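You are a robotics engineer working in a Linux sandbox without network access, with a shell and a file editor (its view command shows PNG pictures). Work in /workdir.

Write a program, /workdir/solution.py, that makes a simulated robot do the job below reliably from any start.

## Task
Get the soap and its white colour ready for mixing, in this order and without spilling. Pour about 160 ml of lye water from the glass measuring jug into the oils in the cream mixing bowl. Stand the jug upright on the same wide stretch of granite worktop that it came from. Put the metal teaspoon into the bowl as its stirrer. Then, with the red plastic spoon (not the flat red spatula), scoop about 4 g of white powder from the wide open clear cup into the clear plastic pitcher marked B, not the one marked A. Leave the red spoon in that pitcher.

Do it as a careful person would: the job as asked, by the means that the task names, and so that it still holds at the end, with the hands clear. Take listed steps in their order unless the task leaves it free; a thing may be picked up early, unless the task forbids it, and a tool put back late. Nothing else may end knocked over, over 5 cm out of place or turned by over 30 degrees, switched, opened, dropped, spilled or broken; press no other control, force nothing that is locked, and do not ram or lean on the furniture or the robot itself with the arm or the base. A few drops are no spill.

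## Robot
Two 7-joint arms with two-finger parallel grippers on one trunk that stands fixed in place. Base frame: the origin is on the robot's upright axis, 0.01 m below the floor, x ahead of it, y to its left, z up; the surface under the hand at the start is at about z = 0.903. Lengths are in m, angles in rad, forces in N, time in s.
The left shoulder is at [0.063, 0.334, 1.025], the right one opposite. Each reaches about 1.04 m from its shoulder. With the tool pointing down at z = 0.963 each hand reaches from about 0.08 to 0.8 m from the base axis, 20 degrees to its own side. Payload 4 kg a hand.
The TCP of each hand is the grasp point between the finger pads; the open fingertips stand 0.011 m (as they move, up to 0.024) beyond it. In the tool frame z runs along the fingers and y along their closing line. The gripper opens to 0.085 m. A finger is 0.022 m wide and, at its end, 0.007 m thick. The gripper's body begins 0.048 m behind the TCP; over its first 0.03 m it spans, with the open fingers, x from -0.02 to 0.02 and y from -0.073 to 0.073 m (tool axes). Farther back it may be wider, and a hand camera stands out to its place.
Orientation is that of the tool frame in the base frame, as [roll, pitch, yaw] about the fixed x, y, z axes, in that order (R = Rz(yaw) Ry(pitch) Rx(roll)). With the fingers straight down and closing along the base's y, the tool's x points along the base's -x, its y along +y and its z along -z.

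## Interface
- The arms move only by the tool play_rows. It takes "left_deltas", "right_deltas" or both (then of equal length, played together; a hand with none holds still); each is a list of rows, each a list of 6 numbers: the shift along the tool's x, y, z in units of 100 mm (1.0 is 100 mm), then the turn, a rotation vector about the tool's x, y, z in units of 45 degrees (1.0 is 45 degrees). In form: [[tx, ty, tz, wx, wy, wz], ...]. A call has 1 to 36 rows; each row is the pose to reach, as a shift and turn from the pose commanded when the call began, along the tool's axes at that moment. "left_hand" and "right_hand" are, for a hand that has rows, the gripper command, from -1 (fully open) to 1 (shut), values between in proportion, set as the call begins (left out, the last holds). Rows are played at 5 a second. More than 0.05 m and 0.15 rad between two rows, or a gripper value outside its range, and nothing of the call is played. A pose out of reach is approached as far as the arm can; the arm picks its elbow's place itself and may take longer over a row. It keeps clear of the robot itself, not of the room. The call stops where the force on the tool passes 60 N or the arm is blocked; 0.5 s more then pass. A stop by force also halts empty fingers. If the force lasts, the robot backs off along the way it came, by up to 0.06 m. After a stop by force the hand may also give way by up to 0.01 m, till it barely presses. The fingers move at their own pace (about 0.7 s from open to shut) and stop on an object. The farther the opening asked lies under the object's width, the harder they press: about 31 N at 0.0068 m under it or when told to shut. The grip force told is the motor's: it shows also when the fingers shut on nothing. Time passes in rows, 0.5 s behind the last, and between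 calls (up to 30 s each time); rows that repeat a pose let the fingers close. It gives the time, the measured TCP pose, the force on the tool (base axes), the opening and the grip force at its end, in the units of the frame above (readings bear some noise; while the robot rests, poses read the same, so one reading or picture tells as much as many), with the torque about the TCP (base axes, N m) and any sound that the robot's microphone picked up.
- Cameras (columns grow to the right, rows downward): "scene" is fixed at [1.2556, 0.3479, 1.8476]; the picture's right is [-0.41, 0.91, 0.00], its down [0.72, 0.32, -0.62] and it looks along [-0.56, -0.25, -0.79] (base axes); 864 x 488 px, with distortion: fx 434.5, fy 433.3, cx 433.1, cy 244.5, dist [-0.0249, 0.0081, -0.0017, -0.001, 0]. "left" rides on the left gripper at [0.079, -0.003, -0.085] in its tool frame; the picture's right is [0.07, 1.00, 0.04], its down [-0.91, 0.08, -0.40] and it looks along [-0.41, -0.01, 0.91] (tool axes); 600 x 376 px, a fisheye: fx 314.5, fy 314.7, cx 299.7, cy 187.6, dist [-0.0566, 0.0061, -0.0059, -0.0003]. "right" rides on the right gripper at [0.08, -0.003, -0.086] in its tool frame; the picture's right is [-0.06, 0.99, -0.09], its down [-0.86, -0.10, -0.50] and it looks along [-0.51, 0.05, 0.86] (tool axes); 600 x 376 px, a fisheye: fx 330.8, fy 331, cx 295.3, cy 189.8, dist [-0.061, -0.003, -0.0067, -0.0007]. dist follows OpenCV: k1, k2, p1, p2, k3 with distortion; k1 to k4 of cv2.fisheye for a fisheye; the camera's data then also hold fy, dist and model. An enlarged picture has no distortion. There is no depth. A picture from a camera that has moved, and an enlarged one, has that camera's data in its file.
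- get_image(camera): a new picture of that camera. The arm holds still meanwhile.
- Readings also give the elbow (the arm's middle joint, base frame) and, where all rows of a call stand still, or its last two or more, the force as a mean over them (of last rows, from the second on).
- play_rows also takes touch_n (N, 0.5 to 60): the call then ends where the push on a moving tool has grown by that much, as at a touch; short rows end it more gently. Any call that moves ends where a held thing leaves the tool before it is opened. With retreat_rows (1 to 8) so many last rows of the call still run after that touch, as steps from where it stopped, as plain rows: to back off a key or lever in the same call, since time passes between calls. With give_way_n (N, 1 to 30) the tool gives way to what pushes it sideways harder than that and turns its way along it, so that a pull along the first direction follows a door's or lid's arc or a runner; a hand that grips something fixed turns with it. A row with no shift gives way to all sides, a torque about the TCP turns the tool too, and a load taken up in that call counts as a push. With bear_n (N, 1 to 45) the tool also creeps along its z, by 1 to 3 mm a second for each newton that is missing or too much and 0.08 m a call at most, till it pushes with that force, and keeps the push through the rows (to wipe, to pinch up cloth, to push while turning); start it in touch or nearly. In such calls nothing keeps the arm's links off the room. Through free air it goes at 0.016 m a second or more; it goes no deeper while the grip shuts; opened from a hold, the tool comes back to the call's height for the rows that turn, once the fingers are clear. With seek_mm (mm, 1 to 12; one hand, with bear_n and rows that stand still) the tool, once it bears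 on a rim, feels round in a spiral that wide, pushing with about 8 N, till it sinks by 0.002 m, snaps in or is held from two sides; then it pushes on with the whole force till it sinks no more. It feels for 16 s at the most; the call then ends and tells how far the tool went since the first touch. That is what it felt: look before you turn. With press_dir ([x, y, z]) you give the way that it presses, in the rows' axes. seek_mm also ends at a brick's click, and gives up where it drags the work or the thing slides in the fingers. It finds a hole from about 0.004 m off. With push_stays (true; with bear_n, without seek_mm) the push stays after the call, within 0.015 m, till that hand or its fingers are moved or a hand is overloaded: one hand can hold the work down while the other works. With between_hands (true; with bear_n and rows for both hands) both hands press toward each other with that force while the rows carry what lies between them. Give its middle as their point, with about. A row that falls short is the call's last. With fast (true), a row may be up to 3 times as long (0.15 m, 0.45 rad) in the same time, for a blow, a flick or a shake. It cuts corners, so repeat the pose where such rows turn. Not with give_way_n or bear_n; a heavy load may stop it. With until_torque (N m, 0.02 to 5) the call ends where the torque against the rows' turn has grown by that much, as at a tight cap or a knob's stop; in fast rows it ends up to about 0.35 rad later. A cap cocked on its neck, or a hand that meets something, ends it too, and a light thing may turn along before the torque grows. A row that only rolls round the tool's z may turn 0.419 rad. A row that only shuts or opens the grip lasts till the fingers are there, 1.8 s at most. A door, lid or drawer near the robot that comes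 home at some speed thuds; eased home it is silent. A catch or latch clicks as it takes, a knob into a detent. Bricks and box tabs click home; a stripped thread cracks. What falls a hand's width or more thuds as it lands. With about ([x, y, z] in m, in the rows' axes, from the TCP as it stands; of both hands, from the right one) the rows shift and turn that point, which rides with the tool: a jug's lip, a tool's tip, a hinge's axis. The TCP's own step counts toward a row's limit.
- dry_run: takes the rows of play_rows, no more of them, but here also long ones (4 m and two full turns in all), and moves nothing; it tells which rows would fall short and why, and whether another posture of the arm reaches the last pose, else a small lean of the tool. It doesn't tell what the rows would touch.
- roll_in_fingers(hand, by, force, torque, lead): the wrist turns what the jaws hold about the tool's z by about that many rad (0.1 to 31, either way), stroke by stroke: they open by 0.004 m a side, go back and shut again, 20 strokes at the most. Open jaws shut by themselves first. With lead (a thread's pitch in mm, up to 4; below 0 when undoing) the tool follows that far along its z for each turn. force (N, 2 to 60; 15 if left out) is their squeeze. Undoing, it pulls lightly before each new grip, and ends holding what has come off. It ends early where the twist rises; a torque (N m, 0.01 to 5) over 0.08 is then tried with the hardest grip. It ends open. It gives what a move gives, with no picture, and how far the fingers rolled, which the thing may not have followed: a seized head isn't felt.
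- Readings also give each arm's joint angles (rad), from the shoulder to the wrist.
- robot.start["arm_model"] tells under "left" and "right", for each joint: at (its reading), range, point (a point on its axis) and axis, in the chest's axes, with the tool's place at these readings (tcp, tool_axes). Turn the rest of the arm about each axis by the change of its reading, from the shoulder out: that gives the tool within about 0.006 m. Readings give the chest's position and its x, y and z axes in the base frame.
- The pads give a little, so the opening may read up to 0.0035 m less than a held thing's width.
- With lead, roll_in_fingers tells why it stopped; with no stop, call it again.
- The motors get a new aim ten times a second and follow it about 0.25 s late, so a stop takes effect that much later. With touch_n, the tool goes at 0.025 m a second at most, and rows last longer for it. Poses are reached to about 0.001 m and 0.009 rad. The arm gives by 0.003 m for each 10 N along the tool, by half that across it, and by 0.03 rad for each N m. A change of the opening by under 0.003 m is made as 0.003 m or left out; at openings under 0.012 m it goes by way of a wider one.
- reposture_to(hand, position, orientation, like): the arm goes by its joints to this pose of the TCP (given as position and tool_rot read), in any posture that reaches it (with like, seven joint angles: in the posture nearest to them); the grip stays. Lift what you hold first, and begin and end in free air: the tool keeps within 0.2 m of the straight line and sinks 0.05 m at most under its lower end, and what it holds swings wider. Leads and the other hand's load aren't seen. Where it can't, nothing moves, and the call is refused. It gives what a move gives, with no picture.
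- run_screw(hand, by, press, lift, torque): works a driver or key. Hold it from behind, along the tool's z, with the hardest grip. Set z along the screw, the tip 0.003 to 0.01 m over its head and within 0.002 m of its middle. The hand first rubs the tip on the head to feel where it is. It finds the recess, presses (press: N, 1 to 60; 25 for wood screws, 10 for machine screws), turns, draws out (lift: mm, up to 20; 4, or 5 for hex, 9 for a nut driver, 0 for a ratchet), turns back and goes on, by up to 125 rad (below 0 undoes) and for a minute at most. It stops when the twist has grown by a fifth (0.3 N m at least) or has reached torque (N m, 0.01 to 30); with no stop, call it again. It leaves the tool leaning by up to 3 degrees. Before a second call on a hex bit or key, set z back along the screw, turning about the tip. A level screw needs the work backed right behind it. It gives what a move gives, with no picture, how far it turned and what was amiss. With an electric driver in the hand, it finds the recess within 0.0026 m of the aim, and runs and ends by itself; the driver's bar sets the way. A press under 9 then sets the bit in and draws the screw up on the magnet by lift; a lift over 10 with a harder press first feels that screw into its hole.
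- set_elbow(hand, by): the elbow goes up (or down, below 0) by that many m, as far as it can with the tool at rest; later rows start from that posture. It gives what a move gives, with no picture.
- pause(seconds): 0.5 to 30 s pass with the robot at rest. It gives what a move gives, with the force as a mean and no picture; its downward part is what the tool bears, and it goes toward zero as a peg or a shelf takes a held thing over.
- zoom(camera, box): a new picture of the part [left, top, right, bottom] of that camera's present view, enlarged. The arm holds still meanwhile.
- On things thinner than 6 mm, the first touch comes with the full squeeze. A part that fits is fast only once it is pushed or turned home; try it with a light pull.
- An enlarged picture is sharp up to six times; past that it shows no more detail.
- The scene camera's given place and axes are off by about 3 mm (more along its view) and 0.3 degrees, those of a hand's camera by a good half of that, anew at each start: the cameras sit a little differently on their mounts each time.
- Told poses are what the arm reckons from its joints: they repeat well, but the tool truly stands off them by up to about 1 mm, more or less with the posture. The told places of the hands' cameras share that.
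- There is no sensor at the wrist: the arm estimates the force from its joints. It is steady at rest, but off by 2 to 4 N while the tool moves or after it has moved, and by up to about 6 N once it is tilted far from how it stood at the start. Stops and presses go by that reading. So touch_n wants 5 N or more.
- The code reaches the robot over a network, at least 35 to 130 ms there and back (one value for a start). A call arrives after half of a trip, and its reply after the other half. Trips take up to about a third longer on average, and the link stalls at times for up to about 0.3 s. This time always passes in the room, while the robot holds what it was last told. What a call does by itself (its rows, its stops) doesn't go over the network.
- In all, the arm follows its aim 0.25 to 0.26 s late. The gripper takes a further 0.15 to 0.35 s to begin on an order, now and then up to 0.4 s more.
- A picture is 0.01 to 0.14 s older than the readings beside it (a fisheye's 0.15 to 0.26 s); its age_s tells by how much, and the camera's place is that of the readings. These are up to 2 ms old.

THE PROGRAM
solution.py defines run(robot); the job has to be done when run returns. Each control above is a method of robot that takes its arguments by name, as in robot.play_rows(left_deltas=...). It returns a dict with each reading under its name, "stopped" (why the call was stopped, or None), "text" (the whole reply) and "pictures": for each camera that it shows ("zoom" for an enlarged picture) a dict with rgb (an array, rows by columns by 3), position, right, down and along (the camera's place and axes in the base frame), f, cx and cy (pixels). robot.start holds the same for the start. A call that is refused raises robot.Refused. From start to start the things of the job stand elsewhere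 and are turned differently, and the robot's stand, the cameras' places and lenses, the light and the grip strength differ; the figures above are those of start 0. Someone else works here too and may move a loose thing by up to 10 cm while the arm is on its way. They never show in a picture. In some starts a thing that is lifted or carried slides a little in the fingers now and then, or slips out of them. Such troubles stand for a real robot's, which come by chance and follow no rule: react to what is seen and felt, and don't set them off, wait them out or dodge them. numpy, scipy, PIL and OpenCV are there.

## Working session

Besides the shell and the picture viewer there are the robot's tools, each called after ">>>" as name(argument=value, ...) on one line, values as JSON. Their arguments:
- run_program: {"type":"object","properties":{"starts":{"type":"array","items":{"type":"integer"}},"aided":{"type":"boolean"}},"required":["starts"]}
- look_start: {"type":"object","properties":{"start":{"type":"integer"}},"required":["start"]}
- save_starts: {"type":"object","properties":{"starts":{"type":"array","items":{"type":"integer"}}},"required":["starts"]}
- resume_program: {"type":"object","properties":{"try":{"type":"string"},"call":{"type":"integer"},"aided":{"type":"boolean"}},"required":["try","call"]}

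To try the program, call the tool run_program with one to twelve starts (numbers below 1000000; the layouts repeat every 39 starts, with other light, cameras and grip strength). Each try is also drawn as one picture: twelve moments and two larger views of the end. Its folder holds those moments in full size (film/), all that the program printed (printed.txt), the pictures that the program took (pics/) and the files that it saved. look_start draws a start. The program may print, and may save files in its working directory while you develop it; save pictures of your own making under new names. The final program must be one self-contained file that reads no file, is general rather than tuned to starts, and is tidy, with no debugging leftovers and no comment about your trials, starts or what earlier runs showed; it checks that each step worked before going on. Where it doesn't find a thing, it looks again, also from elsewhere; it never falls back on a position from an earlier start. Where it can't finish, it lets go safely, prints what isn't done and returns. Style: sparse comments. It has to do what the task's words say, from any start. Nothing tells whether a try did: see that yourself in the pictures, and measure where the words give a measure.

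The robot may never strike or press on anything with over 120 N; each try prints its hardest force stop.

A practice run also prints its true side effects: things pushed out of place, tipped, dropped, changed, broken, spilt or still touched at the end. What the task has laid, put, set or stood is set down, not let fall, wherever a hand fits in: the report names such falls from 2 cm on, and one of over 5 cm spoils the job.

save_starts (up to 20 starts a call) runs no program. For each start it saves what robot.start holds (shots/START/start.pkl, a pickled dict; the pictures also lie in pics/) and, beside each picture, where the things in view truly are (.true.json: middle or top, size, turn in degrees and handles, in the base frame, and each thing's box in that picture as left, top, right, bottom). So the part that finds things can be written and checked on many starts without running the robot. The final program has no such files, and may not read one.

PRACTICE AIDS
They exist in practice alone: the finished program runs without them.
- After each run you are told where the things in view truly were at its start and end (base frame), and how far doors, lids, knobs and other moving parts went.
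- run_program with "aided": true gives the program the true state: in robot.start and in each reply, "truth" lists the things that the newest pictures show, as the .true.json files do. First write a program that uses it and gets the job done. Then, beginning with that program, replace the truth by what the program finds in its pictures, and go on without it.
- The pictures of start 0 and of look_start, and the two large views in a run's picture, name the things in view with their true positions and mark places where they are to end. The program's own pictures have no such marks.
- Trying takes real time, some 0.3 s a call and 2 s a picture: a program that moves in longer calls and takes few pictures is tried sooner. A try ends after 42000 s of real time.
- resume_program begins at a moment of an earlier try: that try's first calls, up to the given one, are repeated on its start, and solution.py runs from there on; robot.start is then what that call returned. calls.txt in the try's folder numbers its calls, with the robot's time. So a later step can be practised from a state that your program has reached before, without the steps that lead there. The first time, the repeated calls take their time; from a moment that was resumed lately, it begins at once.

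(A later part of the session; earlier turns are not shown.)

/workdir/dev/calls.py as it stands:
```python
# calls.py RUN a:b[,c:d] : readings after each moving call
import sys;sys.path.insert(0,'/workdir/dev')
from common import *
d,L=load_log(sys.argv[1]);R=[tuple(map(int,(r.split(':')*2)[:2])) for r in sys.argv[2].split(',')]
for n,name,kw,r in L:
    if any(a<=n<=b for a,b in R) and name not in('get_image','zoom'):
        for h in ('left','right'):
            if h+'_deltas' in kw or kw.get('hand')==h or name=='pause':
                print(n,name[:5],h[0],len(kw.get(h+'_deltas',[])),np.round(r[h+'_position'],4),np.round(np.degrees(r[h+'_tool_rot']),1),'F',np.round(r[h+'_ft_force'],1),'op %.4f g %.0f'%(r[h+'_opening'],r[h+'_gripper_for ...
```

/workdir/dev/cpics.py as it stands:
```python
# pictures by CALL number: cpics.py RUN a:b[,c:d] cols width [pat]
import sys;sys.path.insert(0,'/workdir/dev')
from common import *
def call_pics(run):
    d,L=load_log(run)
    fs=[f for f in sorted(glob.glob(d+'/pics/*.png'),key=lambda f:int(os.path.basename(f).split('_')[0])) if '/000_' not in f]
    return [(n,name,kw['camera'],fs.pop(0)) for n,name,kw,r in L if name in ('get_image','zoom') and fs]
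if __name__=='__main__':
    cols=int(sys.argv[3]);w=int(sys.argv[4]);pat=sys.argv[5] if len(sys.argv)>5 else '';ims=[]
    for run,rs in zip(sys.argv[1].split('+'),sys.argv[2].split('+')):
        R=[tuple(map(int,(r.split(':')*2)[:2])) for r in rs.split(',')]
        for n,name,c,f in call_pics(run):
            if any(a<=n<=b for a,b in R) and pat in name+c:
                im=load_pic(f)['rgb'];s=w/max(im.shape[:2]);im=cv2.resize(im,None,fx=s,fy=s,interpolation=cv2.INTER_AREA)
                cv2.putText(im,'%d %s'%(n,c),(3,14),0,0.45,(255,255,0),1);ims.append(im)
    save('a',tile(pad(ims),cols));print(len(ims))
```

>>> run_program(starts=[3905,7816,11718,15600,19538,23409])

```text
start 3905: the program ran to its end; ended at 993 s after 734 calls; force stops 0; side effects: spilled 8 ml or g; something was spilt; picture: runs/030_start3905/film.png
truly, at the start (base frame, m): glass measuring jug middle [0.51, -0.36, 0.943], turned -50.0 degrees; mixing bowl middle [0.606, -0.07, 0.951], turned 179.0 degrees; teaspoon middle [0.429, 0.296, 0.898], turned -121.0 degrees; plastic spoon middle [0.311, -0.339, 0.894], turned 55.0 degrees; clear powder cup middle [0.295, 0.11, 0.929], turned -89.0 degrees; plastic pitcher middle [0.631, 0.175, 0.959], turned 85.0 degrees
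truly, at the end (base frame, m): glass measuring jug middle [0.51, -0.36, 0.943], turned -51.0 degrees; mixing bowl middle [0.606, -0.07, 0.951], turned 179.0 degrees; teaspoon middle [0.637, -0.016, 0.952], turned -120.0 degrees; plastic spoon middle [0.306, -0.352, 0.894], turned -76.0 degrees; clear powder cup middle [0.286, 0.096, 0.929], turned -90.0 degrees; plastic pitcher middle [0.631, 0.175, 0.959], turned 85.0 degrees
real 3997 s | Not done: scoop 4 g of white powder into pitcher B and leave the red spoon in it.

start 7816: the program ran to its end; ended at 932 s after 594 calls; force stops 0; side effects: none; picture: runs/030_start7816/film.png
truly, at the start (base frame, m): glass measuring jug middle [0.21, -0.384, 0.957], turned 147.0 degrees; mixing bowl middle [0.457, 0.015, 0.965], turned 173.0 degrees; granite worktop top [0.589, -0.089, 0.905], turned 175.0 degrees; teaspoon middle [0.279, 0.346, 0.911], turned -71.0 degrees; plastic spoon middle [0.229, -0.068, 0.907], turned 9.0 degrees; clear powder cup middle [0.236, 0.061, 0.943], turned 5.0 degrees; plastic pitcher middle [0.655, 0.165, 0.974], turned 84.0 degrees; kitchen roll middle [0.429, -0.411, 1.018], turned -23.0 degrees; tub lid middle [0.362, 0.537, 1.017], turned -8.0 degrees
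truly, at the end (base frame, m): glass measuring jug middle [0.214, -0.383, 0.957], turned 147.0 degrees; mixing bowl middle [0.457, 0.015, 0.965], turned 173.0 degrees; granite worktop top [0.589, -0.089, 0.905], turned 175.0 degrees; teaspoon middle [0.52, 0.014, 0.967], turned -163.0 degrees; plastic spoon middle [0.645, 0.187, 0.986], turned -14.0 degrees; clear powder cup middle [0.236, 0.061, 0.943], turned 5.0 degrees; plastic pitcher middle [0.655, 0.165, 0.974], turned 83.0 degrees; tub lid middle [0.362, 0.537, 1.017], turned -8.0 degrees; kitchen roll middle [0.429, -0.411, 1.018], turned -23.0 degrees; shea butter tub middle [0.362, 0.537, 0.965], turned -8.0 degrees
real 3948 s |   #590 t927 area_in 1002 (0.1s)

start 11718: the program ran to its end; ended at 621 s after 450 calls; force stops 0; side effects: none; picture: runs/030_start11718/film.png
truly, at the start (base frame, m): glass measuring jug middle [0.302, -0.252, 0.94], turned -164.0 degrees; mixing bowl middle [0.57, 0.012, 0.949], turned -176.0 degrees; teaspoon middle [0.195, 0.378, 0.896], turned -109.0 degrees; plastic spoon middle [0.414, 0.025, 0.892], turned 95.0 degrees; clear powder cup middle [0.284, -0.043, 0.927], turned 153.0 degrees; plastic pitcher middle [0.635, 0.267, 0.957], turned 3.0 degrees; kitchen roll middle [0.345, 0.563, 1.005], turned -170.0 degrees
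truly, at the end (base frame, m): glass measuring jug middle [0.303, -0.252, 0.94], turned -165.0 degrees; mixing bowl middle [0.57, 0.012, 0.949], turned -176.0 degrees; granite worktop top [0.604, -0.015, 0.889], turned -176.0 degrees; teaspoon middle [0.627, -0.004, 0.947], turned 168.0 degrees; plastic spoon middle [0.638, 0.254, 0.969], turned 64.0 degrees; clear powder cup middle [0.284, -0.043, 0.927], turned 153.0 degrees; plastic pitcher middle [0.635, 0.267, 0.957], turned 3.0 degrees; kitchen roll middle [0.345, 0.563, 1.005], turned -170.0 degrees
real 3154 s |   #446 t616 area_in 1601 (0.1s)

start 15600: the program ran to its end; ended at 646 s after 457 calls; force stops 0; side effects: none; picture: runs/030_start15600/film.png
truly, at the start (base frame, m): glass measuring jug middle [0.349, -0.442, 0.955], turned 67.0 degrees; mixing bowl middle [0.566, -0.107, 0.963], turned 175.0 degrees; granite worktop top [0.596, -0.14, 0.903], turned 175.0 degrees; teaspoon middle [0.468, 0.085, 0.91], turned -15.0 degrees; plastic spoon middle [0.189, -0.403, 0.906], turned 87.0 degrees; clear powder cup middle [0.301, 0.07, 0.941], turned -117.0 degrees; plastic pitcher middle [0.639, 0.156, 0.971], turned -163.0 degrees
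truly, at the end (base frame, m): glass measuring jug middle [0.349, -0.441, 0.955], turned 65.0 degrees; mixing bowl middle [0.566, -0.107, 0.963], turned 175.0 degrees; granite worktop top [0.596, -0.14, 0.903], turned 175.0 degrees; teaspoon middle [0.554, -0.042, 0.966], turned -80.0 degrees; plastic spoon middle [0.619, 0.162, 0.983], turned -33.0 degrees; clear powder cup middle [0.301, 0.07, 0.941], turned -117.0 degrees; plastic pitcher middle [0.64, 0.156, 0.971], turned -163.0 degrees
truly, parts that move: top tool chest drawer slides from 0 (shut) to 466 (open) mm: 0 at the start, 0 to 0 on the way, 0 at the end; second tool chest drawer slides from 0 (shut) to 466 (open) mm: 0 at the start, 0 to 0 on the way, 0 at the end
real 3092 s |   #455 t641 area_in 1343 (0.1s)

start 19538: the program ran to its end; ended at 615 s after 415 calls; force stops 0; side effects: teaspoon was let fall 5 cm into its place; picture: runs/030_start19538/film.png
truly, at the start (base frame, m): glass measuring jug middle [0.373, -0.363, 0.94], turned 74.0 degrees; mixing bowl middle [0.411, -0.037, 0.948], turned 180.0 degrees; granite worktop top [0.608, -0.004, 0.888], turned -176.0 degrees; teaspoon middle [0.233, -0.016, 0.895], turned 71.0 degrees; plastic spoon middle [0.328, 0.374, 0.891], turned -154.0 degrees; clear powder cup middle [0.267, 0.228, 0.926], turned -141.0 degrees; plastic pitcher middle [0.5, 0.219, 0.957], turned 158.0 degrees
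truly, at the end (base frame, m): glass measuring jug middle [0.376, -0.363, 0.94], turned 75.0 degrees; mixing bowl middle [0.411, -0.037, 0.948], turned 180.0 degrees; granite worktop top [0.608, -0.004, 0.888], turned -176.0 degrees; plastic spoon middle [0.485, 0.21, 0.968], turned 60.0 degrees; clear powder cup middle [0.267, 0.228, 0.926], turned -141.0 degrees; plastic pitcher middle [0.501, 0.219, 0.957], turned 158.0 degrees; purple mica pouch middle [0.331, 0.609, 0.993], turned 134.0 degrees; tub lid middle [0.527, 0.573, 1.0], turned 170.0 degrees
real 2678 s |   #413 t610 area_in 1034 (0.1s)

start 23409: the program ran to its end; ended at 686 s after 481 calls; force stops 0; side effects: none; picture: runs/030_start23409/film.png
truly, at the start (base frame, m): glass measuring jug middle [0.501, -0.227, 0.948], turned 27.0 degrees; mixing bowl middle [0.589, 0.02, 0.957], turned -174.0 degrees; teaspoon middle [0.349, 0.351, 0.903], turned -163.0 degrees; plastic spoon middle [0.349, -0.22, 0.899], turned 132.0 degrees; clear powder cup middle [0.352, 0.049, 0.935], turned -94.0 degrees; plastic pitcher middle [0.6, 0.26, 0.965], turned -166.0 degrees
truly, at the end (base frame, m): glass measuring jug middle [0.502, -0.227, 0.948], turned 27.0 degrees; mixing bowl middle [0.589, 0.02, 0.957], turned -174.0 degrees; granite worktop top [0.624, -0.005, 0.896], turned -174.0 degrees; teaspoon middle [0.621, 0.076, 0.958], turned -119.0 degrees; plastic spoon middle [0.587, 0.242, 0.978], turned 84.0 degrees; clear powder cup middle [0.351, 0.052, 0.935], turned -94.0 degrees; plastic pitcher middle [0.599, 0.259, 0.965], turned -166.0 degrees
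real 2961 s |   #478 t681 area_in 815 (0.1s)
```

```bash
cd /workdir; cat > dev/brief.sh <<'E'
#!/bin/bash
# brief.sh RUNPREFIX : the notable lines of traced runs
for d in /workdir/runs/$1*; do echo "== $(basename $d)"; awk '/search/ {next} /stopped.*force on the tool changed/ {next} /choose/ {split($0,a,"merit "); if (a[2]+0>0.4 && $0 ~ /share 1.0/) next} /in_hand/ {split($0,a,/[][]/); n=split(a[2] " " a[4],b," "); m=0; for(i=1;i<=n;i++){v=b[i]<0?-b[i]:b[i]; if(v>m)m=v}; if(m<4.5) next} {sub(/ \([0-9.]+s\)$/,""); print substr($0,1,150)}' $d/out.txt; done
E
chmod +x dev/brief.sh; bash dev/brief.sh 030
```

```text
== 030_start11718
  #75 t92 survey top 0.8879
  #90 t113 lye_in 284
  #115 t149 take right opening 0.0048 z 0.0850
  #127 t162 in_hand glass jug score 0.23 d [5.1 3.  1.4] mm w [ 1.2 -2.9  1.4] deg
  #155 t217 lye_in 124
Poured about 160 ml.
  #184 t255 choose take the teaspoon: merit 0.21 share 1.0 left
  #197 t274 take left opening 0.0067 z 0.0281
   [refused] 199 reposture_to it found no way there; nothing moved [-0.51 -1.    0.25  1.76 -0.09  0.83  0.25]
  #228 t324 area_in 1905
  #274 t380 choose take the red spoon: merit 0.08 share 1.0 
  #287 t399 take left opening 0.0063 z 0.0284
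  #300 t418 take right opening 0.0041 z 0.2230
  #336 t464 powder_on 3.46
  #379 t523 powder_on 1.51
  #409 t559 powder_on 0.52
   [refused] 419 reposture_to it found no way there; nothing moved [ 0.23  0.33 -0.13  1.42 -2.15  0.1  -0.38]
Scooped about 4.0 g.
  #446 t616 area_in 1601
== 030_start15600
  #78 t95 survey top 0.9031
  #95 t123 lye_in 286
  #122 t162 take right opening 0.0044 z 0.0855
  #131 t173 in_hand glass jug score 0.31 d [  0.6  -0.8 -13.8] mm w [-1.1  0.1  1.4] deg
  #142 t201 in_hand glass jug score 0.39 d [ 0.8  2.7 -7.5] mm w [ 0.5 -0.2  0.4] deg
  #163 t237 lye_in 130
Poured about 156 ml.
  #208 t299 take right opening 0.0073 z 0.0265
  #236 t343 area_in 543
  #280 t403 choose take the red spoon: merit 0.12 share 1.0 
  #295 t427 take right opening 0.0079 z 0.0262
  #309 t455 take left opening 0.0040 z 0.2526
  #347 t509 powder_on 3.50
  #370 t542 in_hand red spoon score 0.94 d [4.5 2.7 0. ] mm w [ 0.  -0.4  2.2] deg
  #389 t561 powder_on 0.00
  #419 t589 powder_on 0.70
Scooped about 4.2 g.
  #455 t641 area_in 1343
== 030_start19538
  #86 t111 survey top 0.8872
  #100 t134 lye_in 290
  #125 t170 take right opening 0.0047 z 0.0849
  #164 t240 lye_in 139
Poured about 151 ml.
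  #193 t274 choose take the teaspoon: merit 0.01 share 1.0 right
  #207 t293 take right opening 0.0068 z 0.0272
  #208 t295 choose put the teaspoon down: merit 0.00 share 1.0 right
  #245 t359 take right opening 0.0068 z 0.0283
  #275 t405 area_in 1657
  #318 t462 choose take the red spoon: merit 0.16 share 1.0 
  #330 t478 take left opening 0.0079 z 0.0262
  #343 t500 take right opening 0.0040 z 0.2530
  #347 t510 choose scoop: merit 0.24 share 1.0 right
  #379 t567 powder_on 4.26
Scooped about 4.3 g.
  #413 t610 area_in 1034
== 030_start23409
  #76 t104 survey top 0.8971
  #91 t122 lye_in 290
  #118 t161 take right opening 0.0044 z 0.0845
  #158 t227 lye_in 141
Poured about 150 ml.
  #189 t273 choose take the teaspoon: merit 0.37 share 1.0 left
  #203 t293 take left opening 0.0065 z 0.0259
  #244 t366 take right opening 0.0068 z 0.0260
  #272 t409 area_in 937
  #334 t497 take left opening 0.0080 z 0.0248
  #346 t517 take right opening 0.0041 z 0.2526
  #377 t552 powder_on 4.62
  #406 t588 powder_on 2.61
   [refused] 416 reposture_to it found no way there; nothing moved [ 0.11  0.66 -0.16  1.97 -1.7   1.78  0.04]
  #443 t633 powder_on 1.23
Scooped about 3.8 g.
  #478 t681 area_in 815
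== 030_start3905
  #71 t79 survey top 0.8910
  #85 t94 lye_in 282
  #111 t130 take right opening 0.0047 z 0.0845
  #149 t188 lye_in 130
Poured about 152 ml.
  #191 t241 take left opening 0.0065 z 0.0269
  #229 t307 take right opening 0.0068 z 0.0275
  #258 t349 area_in 513
  #304 t413 choose take the red spoon: merit 0.40 share 1.0 
  #317 t432 take right opening 0.0080 z 0.0255
  #329 t454 take left opening 0.0040 z 0.2477
   [refused] 334 reposture_to it found no way there; nothing moved [-0.84  0.97 -0.61  1.88 -0.83  1.94  0.85]
  #366 t501 powder_on 4.85
  #379 t524 in_hand red spoon score 0.92 d [ 1.7 -5.   0.3] mm w [ 1.4 -0.4 -3.6] deg
  #386 t525 seen_in NOT powder cup
Trouble: the powder cup seems to have been moved.
  #441 t594 powder_on 2.54
  #463 t625 in_hand red spoon score 0.93 d [ 0.8  5.  -0.1] mm w [-0.  -0.   4.6] deg
Trouble: the red spoon's hollow was not seen.
   [refused] 508 reposture_to it found no way there; nothing moved [-1.3   0.98 -1.48  1.27 -0.86  1.84  0.96]
  #520 t697 in_hand red spoon score 0.86 d [ 0.2 -4.5  0.2] mm w [ 2.  -0.1 -3.7] deg
Trouble: the red spoon's hollow was not seen.
  #577 t771 in_hand red spoon score 0.74 d [  0.8 -11.4   0.7] mm w [ 0.4 -0.5 -8.3] deg
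Trouble: the red spoon's hollow was not seen.
Trouble: the red spoon's hollow was not seen.
   [refused] 657 reposture_to it found no way there; nothing moved [-1.52  1.63 -1.79  1.76 -1.06  1.15  1.14]
  #695 t927 in_hand red spoon score 0.73 d [ -7.2 -13.2  -0.1] mm w [ -1.8   0.4 -10.5] deg
Trouble: the red spoon's hollow was not seen.
  #714 t945 choose put the red spoon down: merit 0.00 share 1.0 left
Not done: scoop 4 g of white powder into pitcher B and leave the red spoon in it.
== 030_start7816
  #79 t109 survey top 0.9050
  #98 t137 lye_in 299
  #113 t160 choose pour from the jug: merit 0.19 share 1.0 right
  #122 t171 seen_in NOT glass jug
Trouble: the glass jug seems to have been moved.
  #143 t208 lye_in 299
  #158 t231 choose pour from the jug: merit 0.19 share 1.0 right
  #168 t244 seen_in NOT glass jug
  #170 t250 take right opening 0.0044 z 0.0850
  #180 t260 in_hand glass jug score 0.44 d [-1.3 -0.6 -4.5] mm w [-1.   1.   1.1] deg
  #182 t265 in_hand glass jug score 0.48 d [-0.7  3.6 -6.8] mm w [0.9 0.9 0. ] deg
  #188 t282 choose put the glass jug down: merit 0.19 share 1.0 right
  #210 t322 lye_in 160
  #225 t345 choose pour from the jug: merit 0.25 share 1.0 right
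  #234 t356 seen_in NOT glass jug
  #236 t361 take right opening 0.0044 z 0.0856
  #253 t393 choose put the glass jug down: merit 0.29 share 1.0 right
  #278 t443 lye_in 126
Poured about 172 ml.
  #316 t504 seen_in NOT teaspoon
Trouble: the teaspoon seems to have been moved.
  #374 t603 take left opening 0.0072 z 0.0269
  #403 t649 area_in 1138
  #462 t736 take right opening 0.0080 z 0.0249
  #473 t752 take left opening 0.0040 z 0.2502
  #510 t805 powder_on 3.46
   [refused] 521 reposture_to it found no way there; nothing moved [-0.63  1.05 -1.2   1.94 -1.05  1.28  1.16]
  #552 t863 powder_on 0.87
   [refused] 564 reposture_to it found no way there; nothing moved [ 0.04 -0.19  0.03  2.14 -1.02  0.35 -0.42]
Scooped about 4.3 g.
  #590 t927 area_in 1002
```

```bash
cd /workdir && export OPENBLAS_NUM_THREADS=1 && python3 dev/calls.py 030_start3905 353:372 | cut -c1-130; python3 dev/calls.py 030_start3905 427:455 | cut -c1-130;  python3 dev/cpics.py 030_start3905 335:386,405:465 6 270 zoom
```

```text
355 play_ l 4 [0.3214 0.1862 1.1024] [157.2   2.9 -18.8] F [-2.4  1.3 -0.6] op 0.0040 g 31  
356 play_ l 30 [0.3454 0.2539 1.0554] [110.2   1.9 -20.3] F [-1.6 -1.7 -0.8] op 0.0040 g 31  
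357 repos r 0 [ 0.3207 -0.2321  1.2593] [-172.1  -32.3   20.1] F [-1.3  0.6  0.7] op 0.0851 g 0  
358 repos r 0 [ 0.2579 -0.0375  1.2397] [176.7 -38.8  68.9] F [0.1 0.3 1.3] op 0.0851 g 0  
365 repos r 0 [ 0.3206 -0.2327  1.2595] [-171.9  -32.3   19.8] F [-0.8  1.3 -1.1] op 0.0851 g 0  
366 repos r 0 [ 0.2444 -0.3845  1.2763] [-164.5  -23.1  -26.4] F [2.7 2.  0. ] op 0.0851 g 0  
367 play_ l 23 [0.3284 0.2071 1.0874] [-162.7  -33.3 -134.6] F [-0.7 -0.5 -1.5] op 0.0040 g 31  
368 play_ l 22 [0.3374 0.2334 1.1241] [135.3   2.8 -19.7] F [-2.8  0.1 -1.2] op 0.0040 g 30  
369 repos l 0 [0.3444 0.2532 1.0554] [110.4   1.5 -20.5] F [-2.1 -0.4 -0.5] op 0.0040 g 30  
370 repos r 0 [ 0.3187 -0.2321  1.258 ] [-172.2  -32.    19.4] F [-1.1  0.5 -0.3] op 0.0851 g 0  
371 repos r 0 [ 0.253  -0.0378  1.2386] [177.2 -39.3  67.6] F [ 0.9 -0.4  0.8] op 0.0851 g 0  
430 play_ l 4 [0.3234 0.1896 1.1041] [156.1   1.7 -17.6] F [-3.   1.  -1.3] op 0.0040 g 31  
431 play_ l 30 [0.3451 0.2567 1.0564] [110.3   2.2 -18.9] F [-1.7 -1.6 -0.2] op 0.0040 g 31  
432 repos r 0 [ 0.3344 -0.2439  1.2599] [178.6 -36.4  53.9] F [0.4 0.7 0.5] op 0.0851 g 0  
433 repos r 0 [ 0.2823 -0.036   1.2428] [163.3 -36.1 105.1] F [-0.8 -0.3  1.1] op 0.0851 g 0  
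440 repos r 0 [ 0.3352 -0.2449  1.2589] [178.9 -36.1  53.6] F [-0.8 -1.5 -1.5] op 0.0851 g 0  
441 repos r 0 [ 0.2474 -0.402   1.2715] [-164.9  -32.     2.2] F [ 1.2  0.  -1.4] op 0.0851 g 0  
442 play_ l 24 [0.5124 0.2748 1.1461] [120.1   1.8  53.2] F [-4.4 -0.4 -0.9] op 0.0040 g 31  
449 play_ l 25 [0.5276 0.2571 1.1139] [-145.1   43.6 -169.9] F [-4.4  0.  -2.2] op 0.0040 g 31  
450 play_ l 21 [0.5133 0.2745 1.146 ] [120.7   2.   53.2] F [-2.7  0.3 -0.8] op 0.0040 g 31  
451 repos l 0 [0.4657 0.3187 1.1632] [107.2   1.7  31.3] F [-3.5  0.7 -0.5] op 0.0040 g 31  
452 repos l 0 [0.3999 0.3861 1.1484] [90.4 -6.9 15.9] F [-2.8  0.1 -0.7] op 0.0040 g 31  
453 repos l 0 [0.3454 0.2565 1.0562] [110.4   1.8 -19.3] F [-2.5 -0.6 -0.6] op 0.0040 g 31  
454 repos r 0 [ 0.3339 -0.2435  1.2593] [178.7 -36.4  53.3] F [ 0.2 -2.  -0.5] op 0.0851 g 0  
455 repos r 0 [ 0.2791 -0.036   1.2423] [163.3 -36.3 104. ] F [-0.9 -0.5 -0.8] op 0.0851 g 0  
32
```

View /workdir/v/a.png

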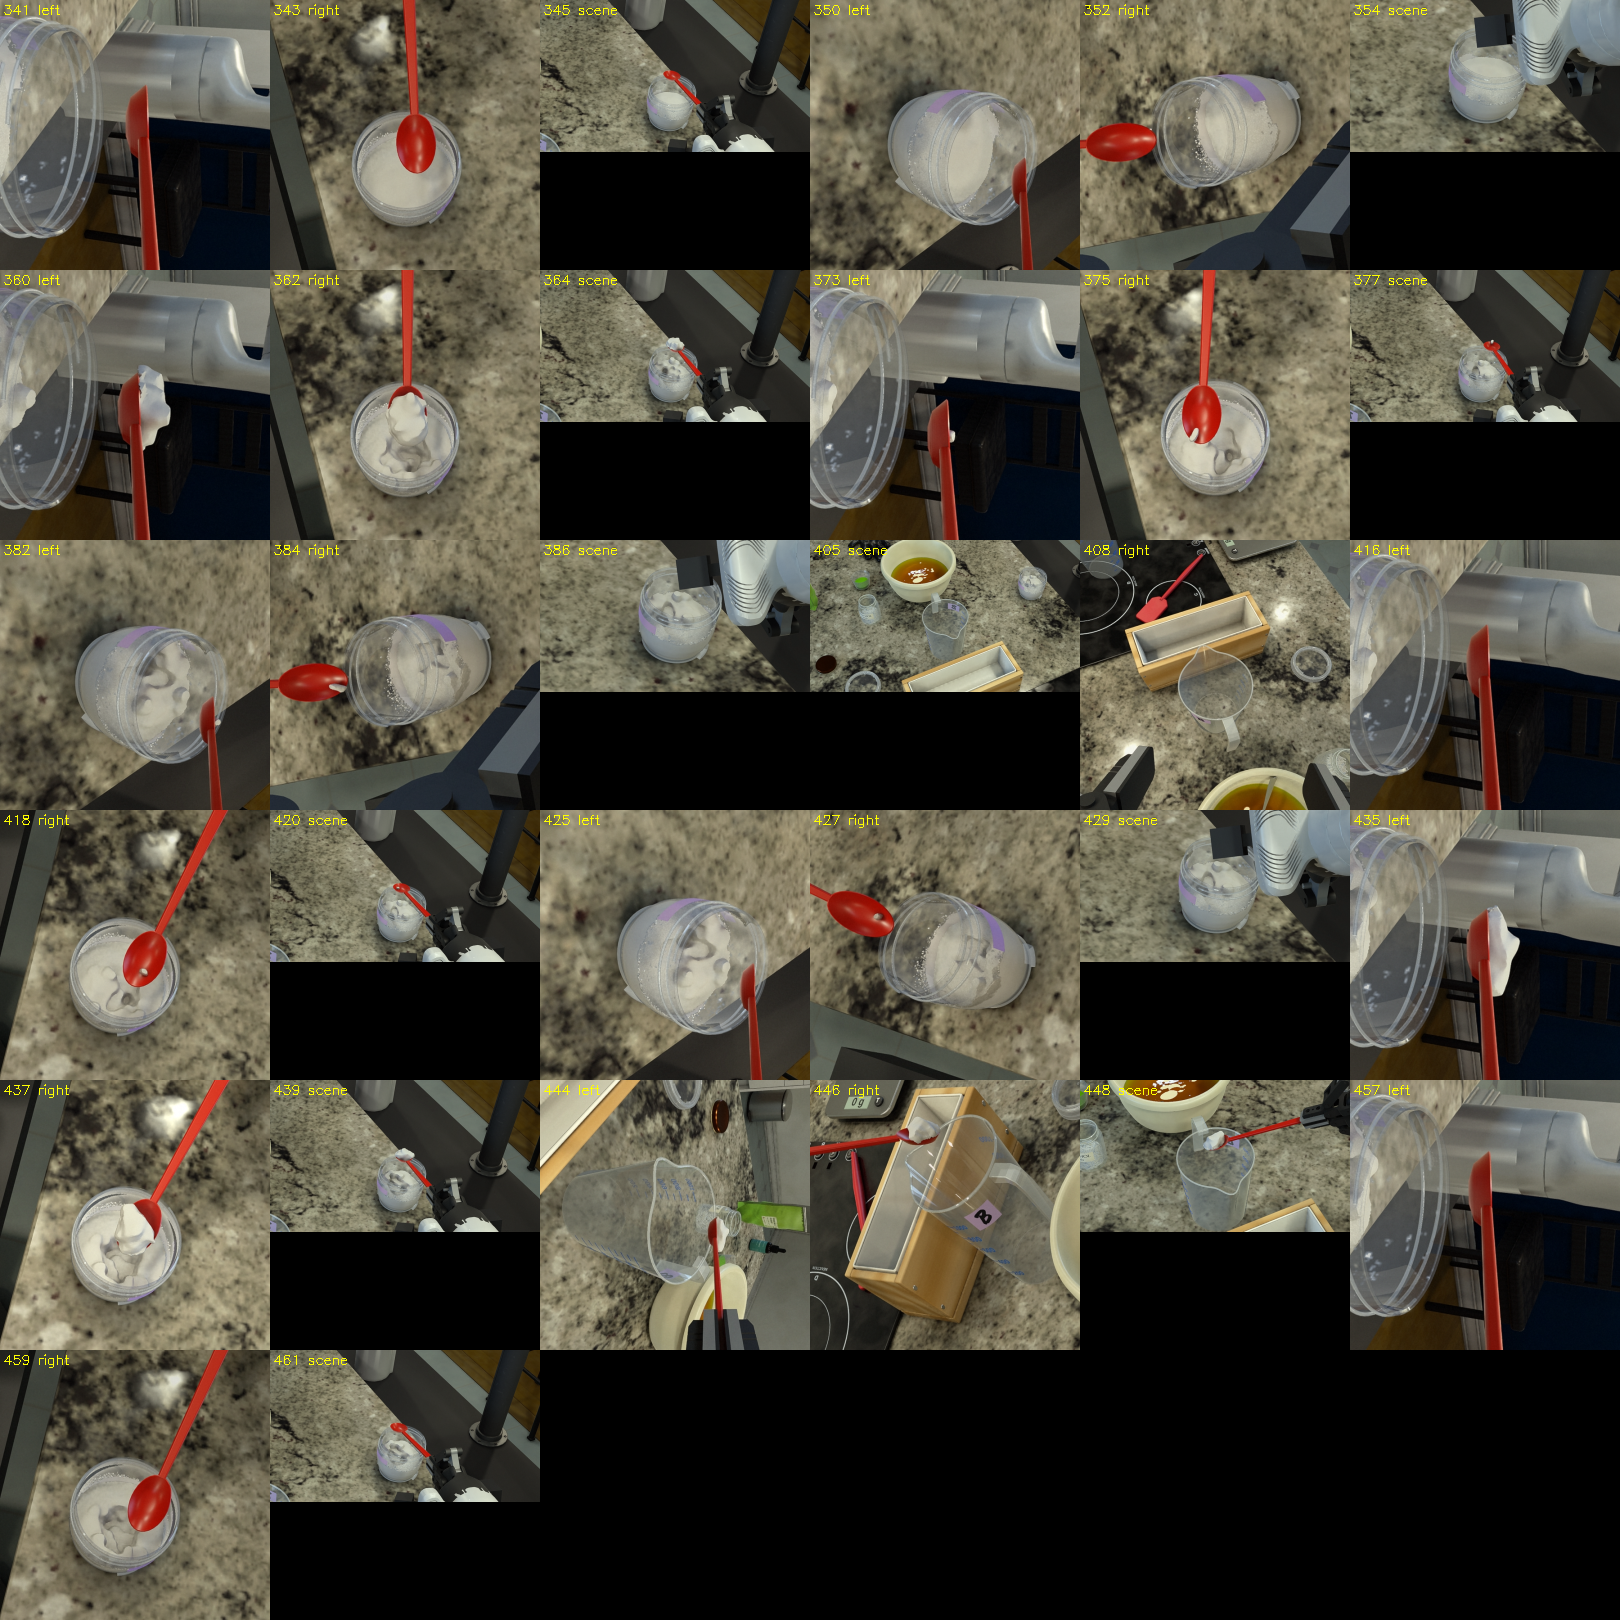

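```bash
cd /workdir && export OPENBLAS_NUM_THREADS=1 && sed -n '/take over/,$p' runs/030_start3905/out.txt | grep -v "look at\|pitcher B" | cut -c1-130; python3 dev/cpics.py 030_start3905 464:700 9 180 zoomright
```

```text
  #321 t446 choose take over the red spoon: merit 0.56 share 1.0 left (0.0s)
  #327 t449 in_hand red spoon score 0.69 d [ 1.1  1.4 -2.6] mm w [ 0.5 -1.4 -1.2] deg (0.1s)
  #329 t454 take left opening 0.0040 z 0.2477 (0.0s)
  #333 t464 choose scoop: merit 0.50 share 1.0 left (0.6s)
   [refused] 334 reposture_to it found no way there; nothing moved [-0.84  0.97 -0.61  1.88 -0.83  1.94  0.85]
  #347 t482 in_hand red spoon score 0.94 d [-0.1  2.6  1.2] mm w [ 0.6 -0.4  3. ] deg (0.1s)
  #366 t501 in_hand red spoon score 0.76 d [-0. -0. -0.] mm w [-0.3  0.  -0. ] deg (0.1s)
  #366 t501 powder_on 4.85 (0.3s)
  #368 t512 choose scoop: merit 0.50 share 1.0 left (0.9s)
  #379 t524 in_hand red spoon score 0.92 d [ 1.7 -5.   0.3] mm w [ 1.4 -0.4 -3.6] deg (0.1s)
  #386 t525 seen_in NOT powder cup (0.0s)
  #386 t525 search 3 views: no powder cup (0.1s)
Trouble: the powder cup seems to have been moved.
  #401 t549 search 4 views: powder cup 0.2956 0.1091 0.8910 yaw -0.0 s 0.993 score 0.46 next [] (0.1s)
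  #409 t560 choose scoop: merit 0.50 share 1.0 left (0.6s)
  #422 t576 in_hand red spoon score 0.94 d [ 0.9  3.5 -0. ] mm w [-0.8  0.4  2.2] deg (0.1s)
  #441 t594 in_hand red spoon score 0.79 d [ 0.2  0.8 -0.3] mm w [-1.7  0.4  0.7] deg (0.1s)
  #441 t594 powder_on 2.54 (0.3s)
  #450 t611 choose scoop: merit 0.49 share 1.0 left (0.8s)
  #463 t625 in_hand red spoon score 0.93 d [ 0.8  5.  -0.1] mm w [-0.  -0.   4.6] deg (0.1s)
  #482 t643 in_hand red spoon score 0.83 d [ 0. -0.  0.] mm w [ 0. -0.  0.] deg (0.1s)
Trouble: the red spoon's hollow was not seen.
  #498 t667 search 4 views: powder cup 0.2954 0.1090 0.8910 yaw -0.0 s 0.993 score 0.50 next [] (0.2s)
  #506 t678 choose scoop: merit 0.52 share 1.0 left (0.6s)
   [refused] 508 reposture_to it found no way there; nothing moved [-1.3   0.98 -1.48  1.27 -0.86  1.84  0.96]
  #520 t697 in_hand red spoon score 0.86 d [ 0.2 -4.5  0.2] mm w [ 2.  -0.1 -3.7] deg (0.1s)
  #539 t716 in_hand red spoon score 0.79 d [-0.  -0.3 -0. ] mm w [-1.3 -0.1 -0.2] deg (0.1s)
Trouble: the red spoon's hollow was not seen.
  #555 t740 search 4 views: powder cup 0.2954 0.1091 0.8910 yaw -0.0 s 0.993 score 0.54 next [] (0.2s)
  #563 t752 choose scoop: merit 0.48 share 1.0 left (0.7s)
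  #577 t771 in_hand red spoon score 0.74 d [  0.8 -11.4   0.7] mm w [ 0.4 -0.5 -8.3] deg (0.1s)
  #596 t789 in_hand red spoon score 0.76 d [-0.  -0.1  0.3] mm w [-1.3  0.2 -0.1] deg (0.1s)
Trouble: the red spoon's hollow was not seen.
  #612 t813 search 4 views: powder cup 0.2955 0.1091 0.8910 yaw -0.0 s 0.993 score 0.50 next [] (0.1s)
  #620 t825 choose scoop: merit 0.50 share 1.0 left (0.7s)
  #637 t852 in_hand red spoon score 0.75 d [-0.6 -3.4  0.8] mm w [-0.6 -0.3 -3.3] deg (0.1s)
  #656 t869 in_hand red spoon score 0.73 d [-0.4 -0.9 -0. ] mm w [-0.7  0.2 -0.2] deg (0.1s)
Trouble: the red spoon's hollow was not seen.
   [refused] 657 reposture_to it found no way there; nothing moved [-1.52  1.63 -1.79  1.76 -1.06  1.15  1.14]
  #674 t899 search 4 views: powder cup 0.2950 0.1085 0.8910 yaw -0.0 s 0.993 score 0.47 next [] (0.1s)
  #681 t908 choose scoop: merit 0.50 share 1.0 left (0.7s)
  #695 t927 in_hand red spoon score 0.73 d [ -7.2 -13.2  -0.1] mm w [ -1.8   0.4 -10.5] deg (0.1s)
  #714 t945 in_hand red spoon score 0.80 d [-0.3 -0.8  0.1] mm w [-0.7 -0.1 -0.6] deg (0.1s)
Trouble: the red spoon's hollow was not seen.
  #714 t945 choose put the red spoon down: merit 0.00 share 1.0 left (0.3s)
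29
```

View /workdir/v/a.png

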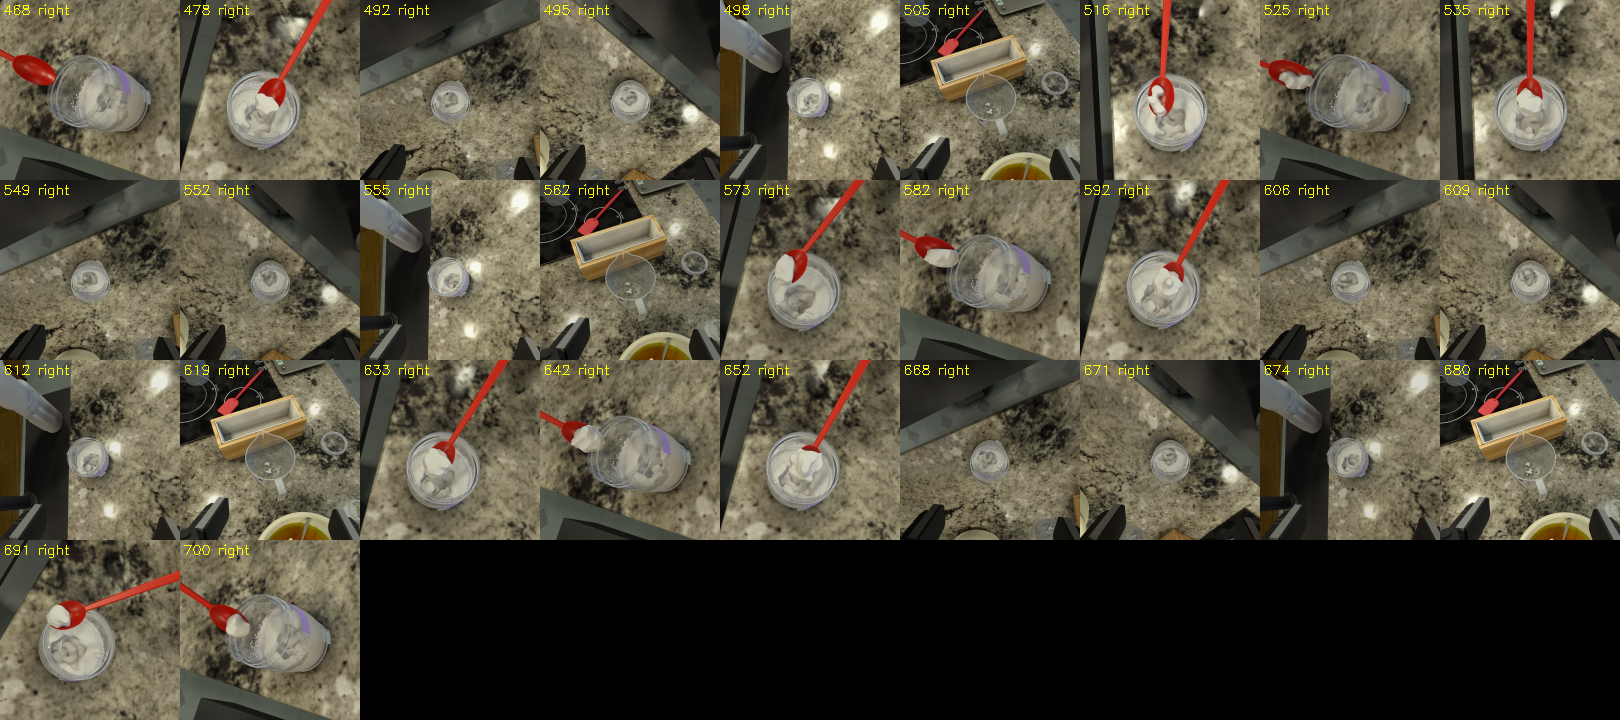

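```bash
cd /workdir && export OPENBLAS_NUM_THREADS=1 && python3 dev/calls.py 030_start19538 241:260 | cut -c1-130; for r in 030_start*; do :; done; for d in runs/029* runs/030*; do r=$(basename $d); n=$(grep -A2 "teaspoon into" $d/out.txt | grep -o "stopped\] [0-9]*" | head -1 | cut -d' ' -f2); [ -n "$n" ] && echo $r $(grep -o "top 0.[0-9]*" $d/out.txt | head -1) $(python3 dev/calls.py $r $n:$n | cut -c1-130); done; python3 dev/cpics.py 030_start19538 185:275 6 270 zoom
```

```text
242 play_ r 5 [0.3491 0.1638 0.9219] [179.9  13.9 133.1] F [2.  0.5 2.3] op 0.0180 g 0  
243 play_ r 15 [0.3492 0.1645 0.9141] [180.   13.9 132.6] F [3.  2.1 2.5] op 0.0180 g 0 stopped in row 13  
244 play_ r 1 [0.35   0.1638 0.9152] [179.9  13.9 132.6] F [2.6 2.3 1.8] op 0.0180 g 0  
245 play_ r 6 [0.3499 0.1639 0.9155] [179.8  14.4 132.6] F [2.7 2.1 2.9] op 0.0068 g 46  
246 play_ r 10 [0.3492 0.1636 0.994 ] [-179.6   13.8  133.2] F [3.  0.1 0.9] op 0.0068 g 45  
247 repos r 0 [0.3776 0.1734 1.0361] [178.   -3.7 138.2] F [1.8 0.  2.6] op 0.0068 g 46  
248 repos r 0 [0.4488 0.0128 1.2732] [153.2  -6.4 138.8] F [1.8 0.4 1.3] op 0.0068 g 45  
249 repos r 0 [ 0.3754 -0.1639  1.4601] [127.1   5.7 136.7] F [2.2 1.1 1.4] op 0.0068 g 45  
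250 repos r 0 [ 0.3973 -0.0133  1.1306] [-179.7  -46.   119.8] F [ 0.6  1.8 -0.2] op 0.0068 g 46  
256 play_ r 17 [0.384  0.0083 0.9808] [-179.9  -46.   119.9] F [3.4 0.2 1. ] op 0.0068 g 45  
257 play_ r 15 [0.3847 0.0082 0.9707] [-179.9  -45.9  119.9] F [1.9 0.6 1.3] op 0.0068 g 45 stopped in row 14  
258 play_ r 6 [0.3847 0.0082 0.9707] [179.4 -46.1 120.4] F [2.6 0.9 0.9] op 0.0180 g 0  
259 play_ r 7 [ 0.4135 -0.0421  1.0266] [179.3 -46.  120.4] F [2.1 1.  0.6] op 0.0180 g 0  
260 repos r 0 [ 0.3921 -0.2292  1.1762] [-166.3  -24.3   51.1] F [ 1.6  2.4 -1. ] op 0.0180 g 0  
029_start10007 top 0.8870 215 play_ r 15 [0.6056 0.0748 0.9784] [-180. 32.9 -119.9] F [-1.1 0. 1.8] op 0.0067 g 65 stopped in row 15
030_start11718 top 0.8879 209 play_ l 15 [ 0.6203 -0.0063 0.9729] [179.9 -45.9 -19.8] F [-0.6 0.1 0.1] op 0.0067 g 52 stopped in row 14
030_start19538 top 0.8872 257 play_ r 15 [0.3847 0.0082 0.9707] [-179.9 -45.9 119.9] F [1.9 0.6 1.3] op 0.0068 g 45 stopped in row 14
030_start3905 top 0.8910 240 play_ r 14 [ 0.6319 -0.0247 0.9755] [179.8 -45.9 60.1] F [1.1 0.4 0.8] op 0.0068 g 34 stopped in row 12
030_start7816 top 0.9050 385 play_ l 14 [0.511 0.0164 0.9904] [-179.8 -45.8 0.1] F [-1.5 -0.2 3.2] op 0.0032 g 57 stopped in row 12
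17
```

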